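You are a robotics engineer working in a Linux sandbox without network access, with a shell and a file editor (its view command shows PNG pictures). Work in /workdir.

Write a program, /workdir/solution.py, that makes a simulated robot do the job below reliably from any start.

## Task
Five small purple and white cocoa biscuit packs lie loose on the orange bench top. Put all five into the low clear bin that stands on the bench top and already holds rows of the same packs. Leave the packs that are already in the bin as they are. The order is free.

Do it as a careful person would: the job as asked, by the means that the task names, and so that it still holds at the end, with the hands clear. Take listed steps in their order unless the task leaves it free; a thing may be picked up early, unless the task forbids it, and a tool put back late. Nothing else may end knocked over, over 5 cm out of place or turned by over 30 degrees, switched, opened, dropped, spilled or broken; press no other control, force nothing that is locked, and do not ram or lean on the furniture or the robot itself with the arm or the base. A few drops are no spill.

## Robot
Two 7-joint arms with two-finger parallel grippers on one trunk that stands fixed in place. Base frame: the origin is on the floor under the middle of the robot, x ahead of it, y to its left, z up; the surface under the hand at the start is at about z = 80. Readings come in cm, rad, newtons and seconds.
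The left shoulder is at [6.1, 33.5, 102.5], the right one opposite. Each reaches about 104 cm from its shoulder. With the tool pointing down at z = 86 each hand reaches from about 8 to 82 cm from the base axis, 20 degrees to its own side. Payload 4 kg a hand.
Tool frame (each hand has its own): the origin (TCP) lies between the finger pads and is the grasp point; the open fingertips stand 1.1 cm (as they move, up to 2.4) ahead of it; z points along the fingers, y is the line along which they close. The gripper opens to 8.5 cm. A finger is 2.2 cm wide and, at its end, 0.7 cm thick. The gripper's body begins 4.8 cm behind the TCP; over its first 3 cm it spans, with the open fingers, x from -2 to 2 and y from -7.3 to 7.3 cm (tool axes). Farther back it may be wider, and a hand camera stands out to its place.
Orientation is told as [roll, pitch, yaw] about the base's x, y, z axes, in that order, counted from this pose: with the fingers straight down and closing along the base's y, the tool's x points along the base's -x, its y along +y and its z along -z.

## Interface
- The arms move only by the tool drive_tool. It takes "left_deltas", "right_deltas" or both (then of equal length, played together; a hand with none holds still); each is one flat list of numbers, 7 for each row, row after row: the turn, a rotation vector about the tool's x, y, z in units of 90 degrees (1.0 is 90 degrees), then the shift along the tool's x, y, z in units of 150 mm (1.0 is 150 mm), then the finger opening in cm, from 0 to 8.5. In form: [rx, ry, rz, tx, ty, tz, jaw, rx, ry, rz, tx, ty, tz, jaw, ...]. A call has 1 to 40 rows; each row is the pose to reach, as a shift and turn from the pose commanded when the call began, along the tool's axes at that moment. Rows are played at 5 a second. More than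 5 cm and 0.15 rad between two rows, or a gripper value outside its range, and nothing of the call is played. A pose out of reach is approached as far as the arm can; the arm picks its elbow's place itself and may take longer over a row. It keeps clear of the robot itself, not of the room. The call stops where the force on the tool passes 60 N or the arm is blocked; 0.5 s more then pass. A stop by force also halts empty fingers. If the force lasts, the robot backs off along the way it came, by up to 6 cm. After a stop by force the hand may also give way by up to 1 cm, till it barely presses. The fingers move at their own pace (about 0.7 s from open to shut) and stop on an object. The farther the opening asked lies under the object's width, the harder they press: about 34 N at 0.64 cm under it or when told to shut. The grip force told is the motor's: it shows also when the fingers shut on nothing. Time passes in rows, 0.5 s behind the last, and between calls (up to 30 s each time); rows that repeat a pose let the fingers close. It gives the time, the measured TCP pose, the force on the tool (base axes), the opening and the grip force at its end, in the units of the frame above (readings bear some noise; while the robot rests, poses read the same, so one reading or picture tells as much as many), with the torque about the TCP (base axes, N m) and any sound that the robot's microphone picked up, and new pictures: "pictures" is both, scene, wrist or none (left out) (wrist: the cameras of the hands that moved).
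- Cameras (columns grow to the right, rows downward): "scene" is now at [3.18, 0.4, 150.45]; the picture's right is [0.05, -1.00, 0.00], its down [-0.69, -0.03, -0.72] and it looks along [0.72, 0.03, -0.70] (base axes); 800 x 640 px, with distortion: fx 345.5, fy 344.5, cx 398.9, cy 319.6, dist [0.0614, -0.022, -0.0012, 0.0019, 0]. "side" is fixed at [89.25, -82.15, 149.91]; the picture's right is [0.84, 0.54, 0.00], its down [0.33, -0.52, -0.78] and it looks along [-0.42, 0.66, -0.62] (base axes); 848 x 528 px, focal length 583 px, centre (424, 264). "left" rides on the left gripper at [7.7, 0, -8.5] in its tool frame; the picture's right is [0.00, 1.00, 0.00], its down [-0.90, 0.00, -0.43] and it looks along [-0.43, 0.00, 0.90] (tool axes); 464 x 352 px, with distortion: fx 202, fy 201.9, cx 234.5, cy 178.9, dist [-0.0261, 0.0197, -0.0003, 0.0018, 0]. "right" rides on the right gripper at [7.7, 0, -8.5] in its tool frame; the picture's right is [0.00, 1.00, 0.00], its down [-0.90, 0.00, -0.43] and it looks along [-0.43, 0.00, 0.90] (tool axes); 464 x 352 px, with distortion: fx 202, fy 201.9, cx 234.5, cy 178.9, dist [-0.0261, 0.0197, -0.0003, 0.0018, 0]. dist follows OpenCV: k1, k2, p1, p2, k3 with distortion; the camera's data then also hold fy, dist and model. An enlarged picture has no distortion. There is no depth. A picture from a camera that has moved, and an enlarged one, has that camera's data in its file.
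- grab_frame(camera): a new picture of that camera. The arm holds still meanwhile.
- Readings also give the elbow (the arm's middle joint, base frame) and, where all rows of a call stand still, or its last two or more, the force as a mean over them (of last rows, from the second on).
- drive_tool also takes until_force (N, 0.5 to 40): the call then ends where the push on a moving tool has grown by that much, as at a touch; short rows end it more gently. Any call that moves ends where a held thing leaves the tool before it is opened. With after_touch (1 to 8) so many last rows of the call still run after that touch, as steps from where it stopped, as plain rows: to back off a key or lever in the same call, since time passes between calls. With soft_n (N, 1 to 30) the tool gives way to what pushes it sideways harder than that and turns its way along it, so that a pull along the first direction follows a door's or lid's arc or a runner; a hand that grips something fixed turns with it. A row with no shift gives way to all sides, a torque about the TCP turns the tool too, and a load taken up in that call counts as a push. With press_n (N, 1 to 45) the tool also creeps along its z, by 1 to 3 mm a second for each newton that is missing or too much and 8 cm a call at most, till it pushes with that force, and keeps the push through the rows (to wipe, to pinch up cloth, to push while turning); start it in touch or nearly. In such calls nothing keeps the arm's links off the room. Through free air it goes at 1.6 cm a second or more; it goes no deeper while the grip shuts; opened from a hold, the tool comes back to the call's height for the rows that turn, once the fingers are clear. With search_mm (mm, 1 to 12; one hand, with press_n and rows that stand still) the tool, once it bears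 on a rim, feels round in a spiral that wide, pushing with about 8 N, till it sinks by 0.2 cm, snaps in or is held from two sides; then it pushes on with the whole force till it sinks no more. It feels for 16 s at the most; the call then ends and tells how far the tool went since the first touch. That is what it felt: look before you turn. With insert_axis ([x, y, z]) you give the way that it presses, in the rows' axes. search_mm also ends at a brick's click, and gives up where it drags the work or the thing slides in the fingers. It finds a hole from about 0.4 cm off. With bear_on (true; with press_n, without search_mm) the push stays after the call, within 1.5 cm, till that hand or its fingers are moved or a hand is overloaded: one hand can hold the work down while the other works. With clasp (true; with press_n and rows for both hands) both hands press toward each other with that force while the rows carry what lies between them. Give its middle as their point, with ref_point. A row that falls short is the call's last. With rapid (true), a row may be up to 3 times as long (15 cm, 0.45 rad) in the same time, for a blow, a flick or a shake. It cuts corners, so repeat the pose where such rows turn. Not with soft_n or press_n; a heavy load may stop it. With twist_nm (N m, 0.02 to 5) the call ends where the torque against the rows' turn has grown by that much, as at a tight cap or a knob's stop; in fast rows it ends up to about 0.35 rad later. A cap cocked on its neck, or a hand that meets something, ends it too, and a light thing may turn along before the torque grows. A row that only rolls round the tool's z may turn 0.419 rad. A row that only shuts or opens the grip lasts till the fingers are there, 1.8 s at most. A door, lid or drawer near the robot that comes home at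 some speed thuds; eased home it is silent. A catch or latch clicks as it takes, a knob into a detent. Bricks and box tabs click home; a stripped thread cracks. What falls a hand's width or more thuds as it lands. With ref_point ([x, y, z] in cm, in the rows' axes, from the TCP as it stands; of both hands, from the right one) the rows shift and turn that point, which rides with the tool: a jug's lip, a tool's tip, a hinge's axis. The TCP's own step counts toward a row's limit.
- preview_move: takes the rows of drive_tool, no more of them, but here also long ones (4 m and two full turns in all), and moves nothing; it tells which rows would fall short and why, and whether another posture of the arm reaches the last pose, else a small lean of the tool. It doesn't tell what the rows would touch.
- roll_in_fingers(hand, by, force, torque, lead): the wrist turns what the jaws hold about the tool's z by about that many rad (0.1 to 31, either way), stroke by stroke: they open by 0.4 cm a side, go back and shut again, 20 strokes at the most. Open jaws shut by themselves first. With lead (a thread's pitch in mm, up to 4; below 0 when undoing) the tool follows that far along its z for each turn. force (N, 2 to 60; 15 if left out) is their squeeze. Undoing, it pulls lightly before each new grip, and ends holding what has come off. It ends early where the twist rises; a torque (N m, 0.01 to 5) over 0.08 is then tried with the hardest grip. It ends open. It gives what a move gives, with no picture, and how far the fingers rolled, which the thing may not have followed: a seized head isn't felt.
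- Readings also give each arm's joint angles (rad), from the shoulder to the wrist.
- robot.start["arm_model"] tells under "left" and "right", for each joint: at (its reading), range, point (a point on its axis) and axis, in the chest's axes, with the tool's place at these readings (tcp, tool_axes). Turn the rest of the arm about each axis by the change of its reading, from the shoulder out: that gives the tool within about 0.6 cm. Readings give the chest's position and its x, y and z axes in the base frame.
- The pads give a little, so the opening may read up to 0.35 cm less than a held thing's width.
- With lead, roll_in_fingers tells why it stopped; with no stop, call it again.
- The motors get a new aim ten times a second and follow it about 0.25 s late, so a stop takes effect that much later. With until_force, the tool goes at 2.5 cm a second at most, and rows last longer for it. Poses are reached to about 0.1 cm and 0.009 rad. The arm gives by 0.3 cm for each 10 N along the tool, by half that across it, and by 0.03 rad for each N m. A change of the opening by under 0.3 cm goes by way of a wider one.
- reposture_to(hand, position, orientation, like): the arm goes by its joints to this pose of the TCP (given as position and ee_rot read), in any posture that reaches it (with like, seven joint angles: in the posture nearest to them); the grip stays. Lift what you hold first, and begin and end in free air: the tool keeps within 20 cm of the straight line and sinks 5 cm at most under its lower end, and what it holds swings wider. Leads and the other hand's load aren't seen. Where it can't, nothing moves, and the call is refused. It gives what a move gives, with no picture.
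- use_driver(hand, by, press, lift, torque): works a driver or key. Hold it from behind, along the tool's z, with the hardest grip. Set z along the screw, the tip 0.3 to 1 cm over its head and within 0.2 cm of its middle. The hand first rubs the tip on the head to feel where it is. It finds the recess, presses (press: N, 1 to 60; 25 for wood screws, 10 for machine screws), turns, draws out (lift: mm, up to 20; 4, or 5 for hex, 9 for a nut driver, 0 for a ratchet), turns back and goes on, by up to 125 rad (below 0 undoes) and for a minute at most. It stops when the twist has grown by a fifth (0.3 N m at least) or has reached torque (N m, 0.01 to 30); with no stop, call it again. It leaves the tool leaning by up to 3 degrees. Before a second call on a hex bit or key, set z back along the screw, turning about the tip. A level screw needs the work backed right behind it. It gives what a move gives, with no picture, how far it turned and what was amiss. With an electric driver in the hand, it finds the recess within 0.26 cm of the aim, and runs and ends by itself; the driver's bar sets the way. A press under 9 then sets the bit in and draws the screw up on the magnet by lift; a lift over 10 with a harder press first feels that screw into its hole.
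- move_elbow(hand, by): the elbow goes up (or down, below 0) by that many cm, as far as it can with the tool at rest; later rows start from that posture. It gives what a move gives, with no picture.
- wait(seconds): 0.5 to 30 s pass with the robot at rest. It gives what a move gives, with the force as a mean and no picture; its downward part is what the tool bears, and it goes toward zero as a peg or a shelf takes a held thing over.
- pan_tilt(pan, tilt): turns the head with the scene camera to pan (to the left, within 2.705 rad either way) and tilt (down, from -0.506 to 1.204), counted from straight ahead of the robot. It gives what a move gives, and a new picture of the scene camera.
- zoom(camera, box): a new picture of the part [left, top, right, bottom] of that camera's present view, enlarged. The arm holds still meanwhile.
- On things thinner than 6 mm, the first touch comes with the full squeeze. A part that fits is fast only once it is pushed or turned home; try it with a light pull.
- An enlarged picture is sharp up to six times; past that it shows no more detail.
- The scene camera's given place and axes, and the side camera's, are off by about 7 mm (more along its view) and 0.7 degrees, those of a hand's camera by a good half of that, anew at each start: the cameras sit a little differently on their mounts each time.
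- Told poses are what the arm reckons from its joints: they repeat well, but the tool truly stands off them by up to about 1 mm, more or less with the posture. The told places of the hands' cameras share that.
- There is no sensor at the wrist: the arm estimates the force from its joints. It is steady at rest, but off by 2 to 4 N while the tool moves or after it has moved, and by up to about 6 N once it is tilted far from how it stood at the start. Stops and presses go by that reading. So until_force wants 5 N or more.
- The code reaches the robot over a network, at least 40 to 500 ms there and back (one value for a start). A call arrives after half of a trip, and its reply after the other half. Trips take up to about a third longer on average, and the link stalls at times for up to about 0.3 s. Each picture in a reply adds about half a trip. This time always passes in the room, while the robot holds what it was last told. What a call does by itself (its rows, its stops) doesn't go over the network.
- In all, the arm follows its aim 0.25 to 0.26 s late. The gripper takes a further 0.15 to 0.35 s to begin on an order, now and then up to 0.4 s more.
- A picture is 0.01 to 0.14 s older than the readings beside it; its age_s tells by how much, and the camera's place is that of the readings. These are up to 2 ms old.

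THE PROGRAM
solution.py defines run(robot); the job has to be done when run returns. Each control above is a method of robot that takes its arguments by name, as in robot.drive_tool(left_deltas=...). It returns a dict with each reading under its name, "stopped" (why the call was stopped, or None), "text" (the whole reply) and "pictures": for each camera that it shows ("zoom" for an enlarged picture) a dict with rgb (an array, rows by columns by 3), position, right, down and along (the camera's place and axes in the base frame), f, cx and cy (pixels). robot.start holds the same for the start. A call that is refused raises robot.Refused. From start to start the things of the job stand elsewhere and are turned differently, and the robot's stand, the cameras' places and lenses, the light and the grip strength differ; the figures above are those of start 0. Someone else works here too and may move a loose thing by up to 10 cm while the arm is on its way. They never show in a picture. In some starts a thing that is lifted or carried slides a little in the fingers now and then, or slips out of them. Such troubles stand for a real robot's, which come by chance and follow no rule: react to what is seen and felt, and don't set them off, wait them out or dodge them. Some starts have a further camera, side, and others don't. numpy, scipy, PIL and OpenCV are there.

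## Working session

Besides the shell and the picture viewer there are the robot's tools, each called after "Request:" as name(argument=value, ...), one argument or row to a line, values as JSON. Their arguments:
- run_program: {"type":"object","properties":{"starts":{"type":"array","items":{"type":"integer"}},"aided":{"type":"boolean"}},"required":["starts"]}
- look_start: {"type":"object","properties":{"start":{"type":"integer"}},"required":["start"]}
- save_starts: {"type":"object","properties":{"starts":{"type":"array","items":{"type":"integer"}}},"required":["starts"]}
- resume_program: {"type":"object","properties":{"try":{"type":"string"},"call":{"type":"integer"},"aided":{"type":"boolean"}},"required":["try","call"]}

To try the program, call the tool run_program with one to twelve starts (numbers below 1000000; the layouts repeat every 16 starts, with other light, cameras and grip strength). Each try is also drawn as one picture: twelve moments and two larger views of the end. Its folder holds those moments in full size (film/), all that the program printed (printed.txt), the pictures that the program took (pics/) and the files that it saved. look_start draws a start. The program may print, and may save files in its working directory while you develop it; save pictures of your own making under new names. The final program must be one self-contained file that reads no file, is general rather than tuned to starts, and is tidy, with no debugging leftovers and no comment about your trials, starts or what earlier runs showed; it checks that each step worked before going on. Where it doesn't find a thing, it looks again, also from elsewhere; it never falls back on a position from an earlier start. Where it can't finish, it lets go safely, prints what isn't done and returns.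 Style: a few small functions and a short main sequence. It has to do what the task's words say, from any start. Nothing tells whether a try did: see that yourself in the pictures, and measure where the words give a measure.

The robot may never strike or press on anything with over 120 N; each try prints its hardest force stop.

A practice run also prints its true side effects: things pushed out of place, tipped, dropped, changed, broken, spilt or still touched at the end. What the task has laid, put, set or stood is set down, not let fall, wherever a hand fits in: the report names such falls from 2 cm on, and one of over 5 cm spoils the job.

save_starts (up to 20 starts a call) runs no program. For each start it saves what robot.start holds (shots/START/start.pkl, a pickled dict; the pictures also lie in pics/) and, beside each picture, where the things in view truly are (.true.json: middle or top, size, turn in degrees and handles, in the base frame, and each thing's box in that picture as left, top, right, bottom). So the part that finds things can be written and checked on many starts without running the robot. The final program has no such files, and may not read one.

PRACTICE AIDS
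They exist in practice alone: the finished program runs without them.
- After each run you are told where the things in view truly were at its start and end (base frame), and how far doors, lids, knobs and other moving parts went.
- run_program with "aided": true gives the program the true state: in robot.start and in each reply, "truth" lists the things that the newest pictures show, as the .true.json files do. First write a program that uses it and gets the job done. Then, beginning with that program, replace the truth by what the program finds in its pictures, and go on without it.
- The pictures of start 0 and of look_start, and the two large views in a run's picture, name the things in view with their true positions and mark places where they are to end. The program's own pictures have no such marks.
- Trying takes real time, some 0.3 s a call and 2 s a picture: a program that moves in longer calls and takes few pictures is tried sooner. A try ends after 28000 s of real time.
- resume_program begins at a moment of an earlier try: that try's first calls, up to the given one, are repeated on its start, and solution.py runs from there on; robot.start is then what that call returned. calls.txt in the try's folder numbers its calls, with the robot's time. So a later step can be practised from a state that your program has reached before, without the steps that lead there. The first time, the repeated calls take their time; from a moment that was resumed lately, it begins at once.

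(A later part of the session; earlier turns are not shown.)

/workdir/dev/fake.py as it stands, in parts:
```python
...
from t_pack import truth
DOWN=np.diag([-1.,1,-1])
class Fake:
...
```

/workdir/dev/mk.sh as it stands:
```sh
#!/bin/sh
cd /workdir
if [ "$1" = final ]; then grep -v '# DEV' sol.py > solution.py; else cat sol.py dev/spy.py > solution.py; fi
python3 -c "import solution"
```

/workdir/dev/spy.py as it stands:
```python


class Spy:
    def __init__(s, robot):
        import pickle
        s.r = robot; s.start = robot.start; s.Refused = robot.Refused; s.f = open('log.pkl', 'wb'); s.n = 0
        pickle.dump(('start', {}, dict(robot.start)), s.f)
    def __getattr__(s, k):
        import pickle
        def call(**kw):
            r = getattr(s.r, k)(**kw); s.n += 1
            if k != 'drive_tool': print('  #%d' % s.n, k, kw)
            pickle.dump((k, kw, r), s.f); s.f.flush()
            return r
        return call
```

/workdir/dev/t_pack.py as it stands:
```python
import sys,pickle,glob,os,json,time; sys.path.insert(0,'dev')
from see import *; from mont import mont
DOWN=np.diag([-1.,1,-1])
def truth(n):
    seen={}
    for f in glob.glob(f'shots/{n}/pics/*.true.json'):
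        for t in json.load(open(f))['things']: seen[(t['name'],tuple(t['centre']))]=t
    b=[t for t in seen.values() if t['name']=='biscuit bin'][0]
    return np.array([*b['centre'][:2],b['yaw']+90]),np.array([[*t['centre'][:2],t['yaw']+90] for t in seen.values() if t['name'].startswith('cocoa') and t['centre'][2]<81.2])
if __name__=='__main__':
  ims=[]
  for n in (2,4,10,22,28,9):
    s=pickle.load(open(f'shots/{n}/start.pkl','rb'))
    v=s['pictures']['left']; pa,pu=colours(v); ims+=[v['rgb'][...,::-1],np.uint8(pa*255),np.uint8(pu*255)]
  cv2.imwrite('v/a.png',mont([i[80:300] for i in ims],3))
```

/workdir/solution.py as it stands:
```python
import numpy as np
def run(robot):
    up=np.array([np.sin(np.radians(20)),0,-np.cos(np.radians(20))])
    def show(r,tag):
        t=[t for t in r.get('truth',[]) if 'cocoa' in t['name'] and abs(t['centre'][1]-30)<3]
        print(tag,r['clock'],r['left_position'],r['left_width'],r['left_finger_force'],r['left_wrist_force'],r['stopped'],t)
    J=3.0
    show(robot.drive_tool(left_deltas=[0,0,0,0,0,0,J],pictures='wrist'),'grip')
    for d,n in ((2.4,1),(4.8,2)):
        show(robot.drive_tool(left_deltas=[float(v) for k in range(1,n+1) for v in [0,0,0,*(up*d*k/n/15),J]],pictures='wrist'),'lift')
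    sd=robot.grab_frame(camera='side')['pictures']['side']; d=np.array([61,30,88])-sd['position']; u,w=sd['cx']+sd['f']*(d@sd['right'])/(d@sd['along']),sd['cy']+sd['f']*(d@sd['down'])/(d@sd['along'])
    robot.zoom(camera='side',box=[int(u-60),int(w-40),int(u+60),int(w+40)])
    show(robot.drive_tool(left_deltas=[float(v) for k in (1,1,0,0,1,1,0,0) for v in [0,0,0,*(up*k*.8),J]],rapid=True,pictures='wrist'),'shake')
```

Request:
run_program(
  starts=[1,2,3,4,6,10,9,15],
  aided=true,
)

```text
start 1: the program ran to its end; ended at 7 s after 6 calls; force stops 0; side effects: none; picture: runs/008_start1/film.png
truly, at the start (base frame, cm): cocoa biscuit pack middle [70.1, -42.0, 81.0], turned -94.0 degrees; biscuit bin middle [70.1, -6.5, 85.7], turned 89.0 degrees; cocoa biscuit pack middle [75.0, 15.0, 81.0], turned -90.0 degrees; cocoa biscuit pack middle [66.0, 25.0, 81.0], turned -90.0 degrees; cocoa biscuit pack middle [50.0, 30.0, 81.0], turned 115.0 degrees; cocoa biscuit pack middle [77.6, -54.1, 81.0], turned -98.0 degrees
truly, at the end (base frame, cm): cocoa biscuit pack middle [70.1, -42.0, 81.0], turned -94.0 degrees; biscuit bin middle [70.1, -6.5, 85.7], turned 89.0 degrees; cocoa biscuit pack middle [75.0, 15.0, 81.0], turned -90.0 degrees; cocoa biscuit pack middle [66.0, 25.0, 81.0], turned -90.0 degrees; cocoa biscuit pack middle [50.0, 30.0, 81.0], turned 115.0 degrees; cocoa biscuit pack middle [77.6, -54.1, 81.0], turned -98.0 degrees
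grip 1.5 [34.38, 15.21, 120.21] 3.04 0.0 [-0.3, 0.8, -0.2] None [{'name': 'cocoa biscuit pack', 'centre': [50.0, 30.0, 81.0], 'size': [5.8, 7.6, 2.1], 'yaw': 115.0, 'tilt': 0, 'foot_top_z': [80.0, 82.1]}]
lift 2.6 [33.52, 15.26, 122.48] 3.04 0.1 [-1.0, -0.9, -2.7] None [{'name': 'cocoa biscuit pack', 'centre': [50.0, 30.0, 81.0], 'size': [5.8, 7.6, 2.1], 'yaw': 115.0, 'tilt': 0, 'foot_top_z': [80.0, 82.1]}]
lift 4.0 [31.92, 15.24, 126.97] 3.04 0.1 [-0.6, 0.7, -2.1] None [{'name': 'cocoa biscuit pack', 'centre': [50.0, 30.0, 81.0], 'size': [5.8, 7.6, 2.1], 'yaw': 115.0, 'tilt': 0, 'foot_top_z': [80.0, 82.1]}]
shake 6.4 [31.55, 15.27, 128.04] 3.04 0.2 [-1.5, 0.2, -1.8] None [{'name': 'cocoa biscuit pack', 'centre': [50.0, 30.0, 81.0], 'size': [5.8, 7.6, 2.1], 'yaw': 115.0, 'tilt': 0, 'foot_top_z': [80.0, 82.1]}]

start 2: the program ran to its end; ended at 6 s after 6 calls; force stops 0; side effects: none; picture: runs/008_start2/film.png
truly, at the start (base frame, cm): cocoa biscuit pack middle [77.7, -24.0, 81.0], turned -18.0 degrees; biscuit bin middle [56.4, 3.7, 85.7], turned 176.0 degrees; cocoa biscuit pack middle [75.0, 20.0, 81.0], turned -90.0 degrees; cocoa biscuit pack middle [66.0, 30.0, 81.0], turned -90.0 degrees; cocoa biscuit pack middle [69.5, 40.6, 81.0], turned 97.0 degrees; cocoa biscuit pack middle [77.2, -41.4, 81.0], turned -89.0 degrees; cocoa biscuit pack middle [49.9, 20.9, 82.7], turned 86.0 degrees; cocoa biscuit pack middle [49.6, 18.3, 82.7], turned 86.0 degrees; cocoa biscuit pack middle [49.5, 15.6, 82.7], turned 86.0 degrees; cocoa biscuit pack middle [49.3, 12.9, 82.7], turned 86.0 degrees; cocoa biscuit pack middle [49.0, 10.2, 82.6], turned 86.0 degrees; cocoa biscuit pack middle [48.9, 7.3, 82.3], turned 86.0 degrees; cocoa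 biscuit pack middle [57.4, 17.7, 82.7], turned 86.0 degrees; cocoa biscuit pack middle [57.7, 20.3, 82.7], turned 86.0 degrees; cocoa biscuit pack middle [57.2, 15.0, 82.7], turned 86.0 degrees; cocoa biscuit pack middle [57.1, 12.4, 82.7], turned 86.0 degrees
truly, at the end (base frame, cm): cocoa biscuit pack middle [77.7, -24.0, 81.0], turned -18.0 degrees; biscuit bin middle [56.4, 3.7, 85.7], turned 176.0 degrees; cocoa biscuit pack middle [75.0, 20.0, 81.0], turned -90.0 degrees; cocoa biscuit pack middle [66.0, 30.0, 81.0], turned -90.0 degrees; cocoa biscuit pack middle [69.5, 40.6, 81.0], turned 97.0 degrees; cocoa biscuit pack middle [77.2, -41.4, 81.0], turned -89.0 degrees
grip 1.4 [41.12, 20.58, 113.88] 2.95 0.1 [-0.4, 0.1, -0.3] None [{'name': 'cocoa biscuit pack', 'centre': [66.0, 30.0, 81.0], 'size': [5.8, 7.6, 2.1], 'yaw': -90.0, 'tilt': 0, 'foot_top_z': [80.0, 82.1]}]
lift 2.3 [40.32, 20.59, 116.1] 2.95 0.0 [-1.1, 0.6, 0.1] None [{'name': 'cocoa biscuit pack', 'centre': [66.0, 30.0, 81.0], 'size': [5.8, 7.6, 2.1], 'yaw': -90.0, 'tilt': 0, 'foot_top_z': [80.0, 82.1]}]
lift 3.3 [38.65, 20.63, 120.68] 2.95 0.2 [0.0, 0.4, 0.4] None [{'name': 'cocoa biscuit pack', 'centre': [66.0, 30.0, 81.0], 'size': [5.8, 7.6, 2.1], 'yaw': -90.0, 'tilt': 0, 'foot_top_z': [80.0, 82.1]}]
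shake 5.7 [36.06, 20.6, 127.66] 2.95 0.0 [0.1, -0.5, -0.8] None [{'name': 'cocoa biscuit pack', 'centre': [66.0, 30.0, 81.0], 'size': [5.8, 7.6, 2.1], 'yaw': -90.0, 'tilt': 0, 'foot_top_z': [80.0, 82.1]}]

start 3: the program ran to its end; ended at 5 s after 6 calls; force stops 0; side effects: none; picture: runs/008_start3/film.png
truly, at the start (base frame, cm): cocoa biscuit pack middle [73.8, -48.0, 81.0], turned -179.0 degrees; biscuit bin middle [57.0, 1.4, 85.7], turned -86.0 degrees; cocoa biscuit pack middle [75.0, 20.0, 81.0], turned -90.0 degrees; cocoa biscuit pack middle [66.0, 30.0, 81.0], turned -90.0 degrees; cocoa biscuit pack middle [52.1, 21.2, 81.0], turned -53.0 degrees; cocoa biscuit pack middle [67.2, -29.6, 81.0], turned -46.0 degrees; cocoa biscuit pack middle [39.9, 8.1, 82.7], turned -176.0 degrees; cocoa biscuit pack middle [42.5, 8.3, 82.7], turned -176.0 degrees; cocoa biscuit pack middle [45.2, 8.4, 82.7], turned -176.0 degrees; cocoa biscuit pack middle [47.8, 8.7, 82.7], turned -176.0 degrees; cocoa biscuit pack middle [40.3, 0.4, 82.7], turned -176.0 degrees; cocoa biscuit pack middle [43.0, 0.5, 82.7], turned -176.0 degrees; cocoa biscuit pack middle [50.6, 8.8, 82.6], turned -176.0 degrees; cocoa biscuit pack middle [45.6, 0.7, 82.7], turned -176.0 degrees; cocoa biscuit pack middle [48.3, 0.9, 82.7], turned -176.0 degrees; cocoa biscuit pack middle [53.5, 8.9, 82.3], turned -176.0 degrees
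truly, at the end (base frame, cm): cocoa biscuit pack middle [73.8, -48.0, 81.0], turned -179.0 degrees; biscuit bin middle [57.0, 1.4, 85.7], turned -86.0 degrees; cocoa biscuit pack middle [75.0, 20.0, 81.0], turned -90.0 degrees; cocoa biscuit pack middle [66.0, 30.0, 81.0], turned -90.0 degrees; cocoa biscuit pack middle [52.1, 21.2, 81.0], turned -53.0 degrees; cocoa biscuit pack middle [67.2, -29.6, 81.0], turned -46.0 degrees
grip 1.4 [34.74, 14.16, 118.09] 2.96 0.0 [-0.2, 0.3, 0.1] None [{'name': 'cocoa biscuit pack', 'centre': [66.0, 30.0, 81.0], 'size': [5.8, 7.6, 2.1], 'yaw': -90.0, 'tilt': 0, 'foot_top_z': [80.0, 82.1]}]
lift 2.3 [33.94, 14.24, 120.36] 2.96 0.1 [-0.6, 2.2, -1.2] None [{'name': 'cocoa biscuit pack', 'centre': [66.0, 30.0, 81.0], 'size': [5.8, 7.6, 2.1], 'yaw': -90.0, 'tilt': 0, 'foot_top_z': [80.0, 82.1]}]
lift 3.4 [32.27, 14.2, 124.87] 2.96 0.0 [0.9, 0.3, -1.6] None [{'name': 'cocoa biscuit pack', 'centre': [66.0, 30.0, 81.0], 'size': [5.8, 7.6, 2.1], 'yaw': -90.0, 'tilt': 0, 'foot_top_z': [80.0, 82.1]}]
shake 4.9 [31.09, 14.22, 128.15] 2.96 0.1 [0.1, 0.9, 0.2] None [{'name': 'cocoa biscuit pack', 'centre': [66.0, 30.0, 81.0], 'size': [5.8, 7.6, 2.1], 'yaw': -90.0, 'tilt': 0, 'foot_top_z': [80.0, 82.1]}]

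start 4: the program ran to its end; ended at 8 s after 6 calls; force stops 0; side effects: none; picture: runs/008_start4/film.png
truly, at the start (base frame, cm): cocoa biscuit pack middle [45.7, -55.3, 81.0], turned 165.0 degrees; biscuit bin middle [71.6, -11.3, 85.7], turned -114.0 degrees; cocoa biscuit pack middle [75.0, 15.0, 81.0], turned -90.0 degrees; cocoa biscuit pack middle [66.0, 25.0, 81.0], turned -90.0 degrees; cocoa biscuit pack middle [52.6, 30.8, 81.0], turned -63.0 degrees; cocoa biscuit pack middle [75.5, -43.1, 81.0], turned 82.0 degrees; cocoa biscuit pack middle [53.1, -11.6, 82.7], turned 156.0 degrees; cocoa biscuit pack middle [59.5, 2.6, 82.7], turned 156.0 degrees; cocoa biscuit pack middle [55.6, -12.7, 82.7], turned 156.0 degrees; cocoa biscuit pack middle [56.4, -4.5, 82.7], turned 156.0 degrees
truly, at the end (base frame, cm): cocoa biscuit pack middle [45.7, -55.3, 81.0], turned 165.0 degrees; biscuit bin middle [71.6, -11.3, 85.7], turned -114.0 degrees; cocoa biscuit pack middle [75.0, 15.0, 81.0], turned -90.0 degrees; cocoa biscuit pack middle [66.0, 25.0, 81.0], turned -90.0 degrees; cocoa biscuit pack middle [52.6, 30.8, 81.0], turned -63.0 degrees; cocoa biscuit pack middle [75.5, -43.1, 81.0], turned 82.0 degrees; cocoa biscuit pack middle [53.1, -11.6, 82.7], turned 156.0 degrees; cocoa biscuit pack middle [55.6, -12.7, 82.7], turned 156.0 degrees
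grip 1.6 [34.94, 14.14, 116.61] 3.04 0.0 [-0.6, 0.2, 0.4] None [{'name': 'cocoa biscuit pack', 'centre': [52.6, 30.8, 81.0], 'size': [5.8, 7.6, 2.1], 'yaw': -63.0, 'tilt': 0, 'foot_top_z': [80.0, 82.1]}]
lift 2.9 [34.07, 14.17, 118.93] 3.04 0.1 [-2.1, -1.9, -0.1] None [{'name': 'cocoa biscuit pack', 'centre': [52.6, 30.8, 81.0], 'size': [5.8, 7.6, 2.1], 'yaw': -63.0, 'tilt': 0, 'foot_top_z': [80.0, 82.1]}]
lift 4.4 [32.43, 14.12, 123.45] 3.04 0.0 [-3.0, 0.0, -0.4] None [{'name': 'cocoa biscuit pack', 'centre': [52.6, 30.8, 81.0], 'size': [5.8, 7.6, 2.1], 'yaw': -63.0, 'tilt': 0, 'foot_top_z': [80.0, 82.1]}]
shake 7.2 [30.71, 14.17, 128.09] 3.04 0.1 [-3.8, -1.1, 0.9] None [{'name': 'cocoa biscuit pack', 'centre': [52.6, 30.8, 81.0], 'size': [5.8, 7.6, 2.1], 'yaw': -63.0, 'tilt': 0, 'foot_top_z': [80.0, 82.1]}]

start 6: the program ran to its end; ended at 8 s after 6 calls; force stops 0; side effects: none; picture: runs/008_start6/film.png
truly, at the start (base frame, cm): cocoa biscuit pack middle [70.8, -34.6, 81.0], turned 127.0 degrees; biscuit bin middle [73.4, -13.6, 85.7], turned -87.0 degrees; cocoa biscuit pack middle [75.0, 15.0, 81.0], turned -90.0 degrees; cocoa biscuit pack middle [66.0, 25.0, 81.0], turned -90.0 degrees; cocoa biscuit pack middle [56.3, 36.4, 81.0], turned 81.0 degrees; cocoa biscuit pack middle [75.4, -46.2, 81.0], turned 165.0 degrees; cocoa biscuit pack middle [57.1, -22.2, 82.7], turned -177.0 degrees; cocoa biscuit pack middle [56.7, -14.4, 82.7], turned -177.0 degrees; cocoa biscuit pack middle [59.7, -22.1, 82.7], turned -177.0 degrees; cocoa biscuit pack middle [59.4, -14.3, 82.7], turned -177.0 degrees; cocoa biscuit pack middle [62.4, -21.9, 82.7], turned -177.0 degrees; cocoa biscuit pack middle [56.3, -6.7, 82.7], turned -177.0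 degrees; cocoa biscuit pack middle [62.0, -14.2, 82.7], turned -177.0 degrees; cocoa biscuit pack middle [59.0, -6.6, 82.7], turned -177.0 degrees; cocoa biscuit pack middle [65.1, -21.8, 82.7], turned -177.0 degrees; cocoa biscuit pack middle [64.7, -14.0, 82.7], turned -177.0 degrees
truly, at the end (base frame, cm): cocoa biscuit pack middle [70.8, -34.6, 81.0], turned 127.0 degrees; biscuit bin middle [73.4, -13.6, 85.7], turned -87.0 degrees; cocoa biscuit pack middle [75.0, 15.0, 81.0], turned -90.0 degrees; cocoa biscuit pack middle [66.0, 25.0, 81.0], turned -90.0 degrees; cocoa biscuit pack middle [56.3, 36.4, 81.0], turned 81.0 degrees; cocoa biscuit pack middle [75.4, -46.2, 81.0], turned 165.0 degrees; cocoa biscuit pack middle [57.1, -22.2, 82.7], turned -177.0 degrees; cocoa biscuit pack middle [56.7, -14.4, 82.7], turned -177.0 degrees; cocoa biscuit pack middle [59.7, -22.1, 82.7], turned -177.0 degrees; cocoa biscuit pack middle [59.4, -14.3, 82.7], turned -177.0 degrees; cocoa biscuit pack middle [62.4, -21.9, 82.7], turned -177.0 degrees; cocoa biscuit pack middle [56.3, -6.7, 82.7], turned -177.0 degrees; cocoa biscuit pack middle [62.0, -14.2, 82.7], turned -177.0 degrees; cocoa biscuit pack middle [59.0, -6.6, 82.7], turned -177.0 degrees; cocoa biscuit pack middle [65.1, -21.8, 82.7], turned -177.0 degrees; cocoa biscuit pack middle [64.7, -14.0, 82.7], turned -177.0 degrees
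grip 1.4 [34.63, 14.71, 117.32] 2.96 0.2 [0.0, 0.1, -0.3] None []
lift 2.8 [33.79, 14.77, 119.67] 2.96 0.0 [0.4, -0.3, -0.4] None []
lift 4.4 [32.12, 14.73, 124.09] 2.96 0.2 [0.9, -0.2, 0.1] None []
shake 7.4 [30.64, 14.78, 128.05] 2.96 0.0 [-0.2, 0.4, -0.2] None []

start 10: the program ran to its end; ended at 5 s after 6 calls; force stops 0; side effects: none; picture: runs/008_start10/film.png
truly, at the start (base frame, cm): cocoa biscuit pack middle [65.3, -26.1, 81.0], turned -99.0 degrees; biscuit bin middle [68.2, -6.0, 85.7], turned -84.0 degrees; cocoa biscuit pack middle [70.0, 20.0, 81.0], turned -90.0 degrees; cocoa biscuit pack middle [61.0, 30.0, 81.0], turned -90.0 degrees; cocoa biscuit pack middle [74.0, 33.3, 81.0], turned -104.0 degrees; cocoa biscuit pack middle [68.6, -36.3, 81.0], turned -87.0 degrees; cocoa biscuit pack middle [50.8, 0.1, 82.7], turned -174.0 degrees; cocoa biscuit pack middle [52.3, -15.4, 82.7], turned -175.0 degrees; cocoa biscuit pack middle [51.6, -7.6, 82.7], turned -174.0 degrees; cocoa biscuit pack middle [53.5, 0.3, 82.7], turned -174.0 degrees; cocoa biscuit pack middle [55.0, -15.2, 82.7], turned -175.0 degrees; cocoa biscuit pack middle [56.1, 0.6, 82.7], turned -174.0 degrees; cocoa biscuit pack middle [54.2, -7.4, 82.7], turned -174.0 degrees; cocoa biscuit pack middle [58.8, 0.9, 82.7], turned -174.0 degrees; cocoa biscuit pack middle [57.6, -14.8, 82.7], turned -175.0 degrees; cocoa biscuit pack middle [56.9, -7.2, 82.7], turned -174.0 degrees
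truly, at the end (base frame, cm): cocoa biscuit pack middle [65.3, -26.1, 81.0], turned -99.0 degrees; biscuit bin middle [68.2, -6.0, 85.7], turned -84.0 degrees; cocoa biscuit pack middle [70.0, 20.0, 81.0], turned -90.0 degrees; cocoa biscuit pack middle [61.0, 30.0, 81.0], turned -90.0 degrees; cocoa biscuit pack middle [74.0, 33.3, 81.0], turned -104.0 degrees; cocoa biscuit pack middle [68.6, -36.3, 81.0], turned -87.0 degrees; cocoa biscuit pack middle [52.3, -15.4, 82.7], turned -175.0 degrees; cocoa biscuit pack middle [51.6, -7.6, 82.7], turned -174.0 degrees; cocoa biscuit pack middle [55.0, -15.2, 82.7], turned -175.0 degrees; cocoa biscuit pack middle [54.2, -7.4, 82.7], turned -174.0 degrees; cocoa biscuit pack middle [50.8, 0.1, 82.7], turned -174.0 degrees; cocoa biscuit pack middle [57.6, -14.8, 82.7], turned -175.0 degrees; cocoa biscuit pack middle [56.9, -7.2, 82.7], turned -174.0 degrees; cocoa biscuit pack middle [53.5, 0.3, 82.7], turned -174.0 degrees
grip 1.4 [40.93, 21.14, 117.14] 2.96 0.0 [-0.4, 0.1, 0.3] None [{'name': 'cocoa biscuit pack', 'centre': [61.0, 30.0, 81.0], 'size': [5.8, 7.6, 2.1], 'yaw': -90.0, 'tilt': 0, 'foot_top_z': [80.0, 82.1]}]
lift 2.3 [40.07, 21.17, 119.46] 2.96 0.0 [3.0, 0.7, -0.4] None [{'name': 'cocoa biscuit pack', 'centre': [61.0, 30.0, 81.0], 'size': [5.8, 7.6, 2.1], 'yaw': -90.0, 'tilt': 0, 'foot_top_z': [80.0, 82.1]}]
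lift 3.4 [38.48, 21.15, 123.9] 2.96 0.1 [2.3, 0.8, -0.3] None [{'name': 'cocoa biscuit pack', 'centre': [61.0, 30.0, 81.0], 'size': [5.8, 7.6, 2.1], 'yaw': -90.0, 'tilt': 0, 'foot_top_z': [80.0, 82.1]}]
shake 5.3 [36.96, 21.23, 127.84] 2.96 0.1 [1.7, 0.5, -1.5] None [{'name': 'cocoa biscuit pack', 'centre': [61.0, 30.0, 81.0], 'size': [5.8, 7.6, 2.1], 'yaw': -90.0, 'tilt': 0, 'foot_top_z': [80.0, 82.1]}]

start 9: the program ran to its end; ended at 10 s after 6 calls; force stops 0; side effects: none; picture: runs/008_start9/film.png
truly, at the start (base frame, cm): cocoa biscuit pack middle [58.4, -47.0, 81.0], turned 56.0 degrees; biscuit bin middle [70.7, -9.6, 85.7], turned 101.0 degrees; cocoa biscuit pack middle [80.0, 20.0, 81.0], turned -90.0 degrees; cocoa biscuit pack middle [71.0, 30.0, 81.0], turned -90.0 degrees; cocoa biscuit pack middle [52.4, 23.7, 81.0], turned 42.0 degrees; cocoa biscuit pack middle [84.8, -44.9, 81.0], turned 104.0 degrees
truly, at the end (base frame, cm): cocoa biscuit pack middle [58.4, -47.0, 81.0], turned 56.0 degrees; biscuit bin middle [70.7, -9.6, 85.7], turned 101.0 degrees; cocoa biscuit pack middle [80.0, 20.0, 81.0], turned -90.0 degrees; cocoa biscuit pack middle [71.0, 30.0, 81.0], turned -90.0 degrees; cocoa biscuit pack middle [52.4, 23.7, 81.0], turned 42.0 degrees; cocoa biscuit pack middle [84.8, -44.9, 81.0], turned 104.0 degrees
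grip 1.4 [42.3, 17.91, 115.16] 3.04 0.0 [0.5, 0.1, 0.6] None [{'name': 'cocoa biscuit pack', 'centre': [71.0, 30.0, 81.0], 'size': [5.8, 7.6, 2.1], 'yaw': -90.0, 'tilt': 0, 'foot_top_z': [80.0, 82.1]}]
lift 2.6 [41.47, 17.92, 117.41] 3.04 0.1 [1.0, -0.1, -0.2] None [{'name': 'cocoa biscuit pack', 'centre': [71.0, 30.0, 81.0], 'size': [5.8, 7.6, 2.1], 'yaw': -90.0, 'tilt': 0, 'foot_top_z': [80.0, 82.1]}]
lift 4.0 [39.82, 17.93, 121.9] 3.04 0.1 [0.9, -0.5, 0.3] None [{'name': 'cocoa biscuit pack', 'centre': [71.0, 30.0, 81.0], 'size': [5.8, 7.6, 2.1], 'yaw': -90.0, 'tilt': 0, 'foot_top_z': [80.0, 82.1]}]
shake 10.1 [37.73, 17.96, 127.55] 3.04 0.1 [0.2, -0.6, -1.6] None [{'name': 'cocoa biscuit pack', 'centre': [71.0, 30.0, 81.0], 'size': [5.8, 7.6, 2.1], 'yaw': -90.0, 'tilt': 0, 'foot_top_z': [80.0, 82.1]}]

start 15: the program ran to its end; ended at 7 s after 6 calls; force stops 0; side effects: none; picture: runs/008_start15/film.png
truly, at the start (base frame, cm): cocoa biscuit pack middle [62.9, -22.1, 81.0], turned -96.0 degrees; biscuit bin middle [71.0, -1.0, 85.7], turned -90.0 degrees; cocoa biscuit pack middle [80.0, 25.0, 81.0], turned -90.0 degrees; cocoa biscuit pack middle [71.0, 35.0, 81.0], turned -90.0 degrees; cocoa biscuit pack middle [57.3, 27.1, 81.0], turned 53.0 degrees; cocoa biscuit pack middle [81.6, -46.2, 81.0], turned -174.0 degrees; cocoa biscuit pack middle [54.3, -8.8, 82.7], turned 180.0 degrees; cocoa biscuit pack middle [56.9, -8.8, 82.7], turned 180.0 degrees; cocoa biscuit pack middle [59.6, -8.8, 82.7], turned 180.0 degrees; cocoa biscuit pack middle [54.3, -1.0, 82.7], turned -180.0 degrees; cocoa biscuit pack middle [62.3, -8.8, 82.7], turned 180.0 degrees; cocoa biscuit pack middle [57.0, -1.0, 82.7], turned -180.0 degrees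; cocoa biscuit pack middle [54.3, 6.7, 82.7], turned -180.0 degrees; cocoa biscuit pack middle [59.6, -1.1, 82.7], turned -180.0 degrees; cocoa biscuit pack middle [65.1, -8.8, 82.6], turned 180.0 degrees; cocoa biscuit pack middle [57.0, 6.7, 82.7], turned -180.0 degrees
truly, at the end (base frame, cm): cocoa biscuit pack middle [62.9, -22.1, 81.0], turned -96.0 degrees; biscuit bin middle [71.0, -1.0, 85.7], turned -90.0 degrees; cocoa biscuit pack middle [80.0, 25.0, 81.0], turned -90.0 degrees; cocoa biscuit pack middle [71.0, 35.0, 81.0], turned -90.0 degrees; cocoa biscuit pack middle [57.3, 27.1, 81.0], turned 53.0 degrees; cocoa biscuit pack middle [81.6, -46.2, 81.0], turned -174.0 degrees; cocoa biscuit pack middle [54.3, -8.8, 82.7], turned 180.0 degrees; cocoa biscuit pack middle [56.9, -8.8, 82.7], turned 180.0 degrees; cocoa biscuit pack middle [59.6, -8.8, 82.7], turned 180.0 degrees; cocoa biscuit pack middle [54.3, -1.0, 82.7], turned -180.0 degrees; cocoa biscuit pack middle [62.3, -8.8, 82.7], turned 180.0 degrees; cocoa biscuit pack middle [57.0, -1.0, 82.7], turned -180.0 degrees; cocoa biscuit pack middle [59.6, -1.1, 82.7], turned -180.0 degrees; cocoa biscuit pack middle [65.1, -8.8, 82.6], turned 180.0 degrees; cocoa biscuit pack middle [62.3, -1.0, 82.7], turned -180.0 degrees; cocoa biscuit pack middle [54.3, 6.7, 82.7], turned -180.0 degrees
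grip 1.3 [34.79, 14.23, 117.16] 3.04 0.1 [0.1, 0.0, 0.3] None [{'name': 'cocoa biscuit pack', 'centre': [57.3, 27.1, 81.0], 'size': [5.8, 7.6, 2.1], 'yaw': 53.0, 'tilt': 0, 'foot_top_z': [80.0, 82.1]}]
lift 2.5 [34.0, 14.23, 119.43] 3.04 0.1 [-0.4, -0.8, -1.1] None [{'name': 'cocoa biscuit pack', 'centre': [57.3, 27.1, 81.0], 'size': [5.8, 7.6, 2.1], 'yaw': 53.0, 'tilt': 0, 'foot_top_z': [80.0, 82.1]}]
lift 3.9 [32.36, 14.28, 123.9] 3.04 0.0 [2.8, -0.8, 0.2] None [{'name': 'cocoa biscuit pack', 'centre': [57.3, 27.1, 81.0], 'size': [5.8, 7.6, 2.1], 'yaw': 53.0, 'tilt': 0, 'foot_top_z': [80.0, 82.1]}]
shake 6.5 [30.71, 14.28, 128.25] 3.04 0.0 [1.2, -1.3, -0.1] None [{'name': 'cocoa biscuit pack', 'centre': [57.3, 27.1, 81.0], 'size': [5.8, 7.6, 2.1], 'yaw': 53.0, 'tilt': 0, 'foot_top_z': [80.0, 82.1]}]
```

```bash
cd /workdir && sed -i 's/^DOWN=np.diag(\[-1.,1,-1\])$/DOWN=np.diag([-1.,1,-1]); sol.Spy=lambda r:r/' dev/fake.py && python3 dev/fake.py && dev/mk.sh && wc -l solution.py
```

```text
0 170 94 ['5 of 5 packs were laid in the bin.']
2 172 94 ['5 of 5 packs were laid in the bin.']
9 166 94 ['5 of 5 packs were laid in the bin.']
633 solution.py
```

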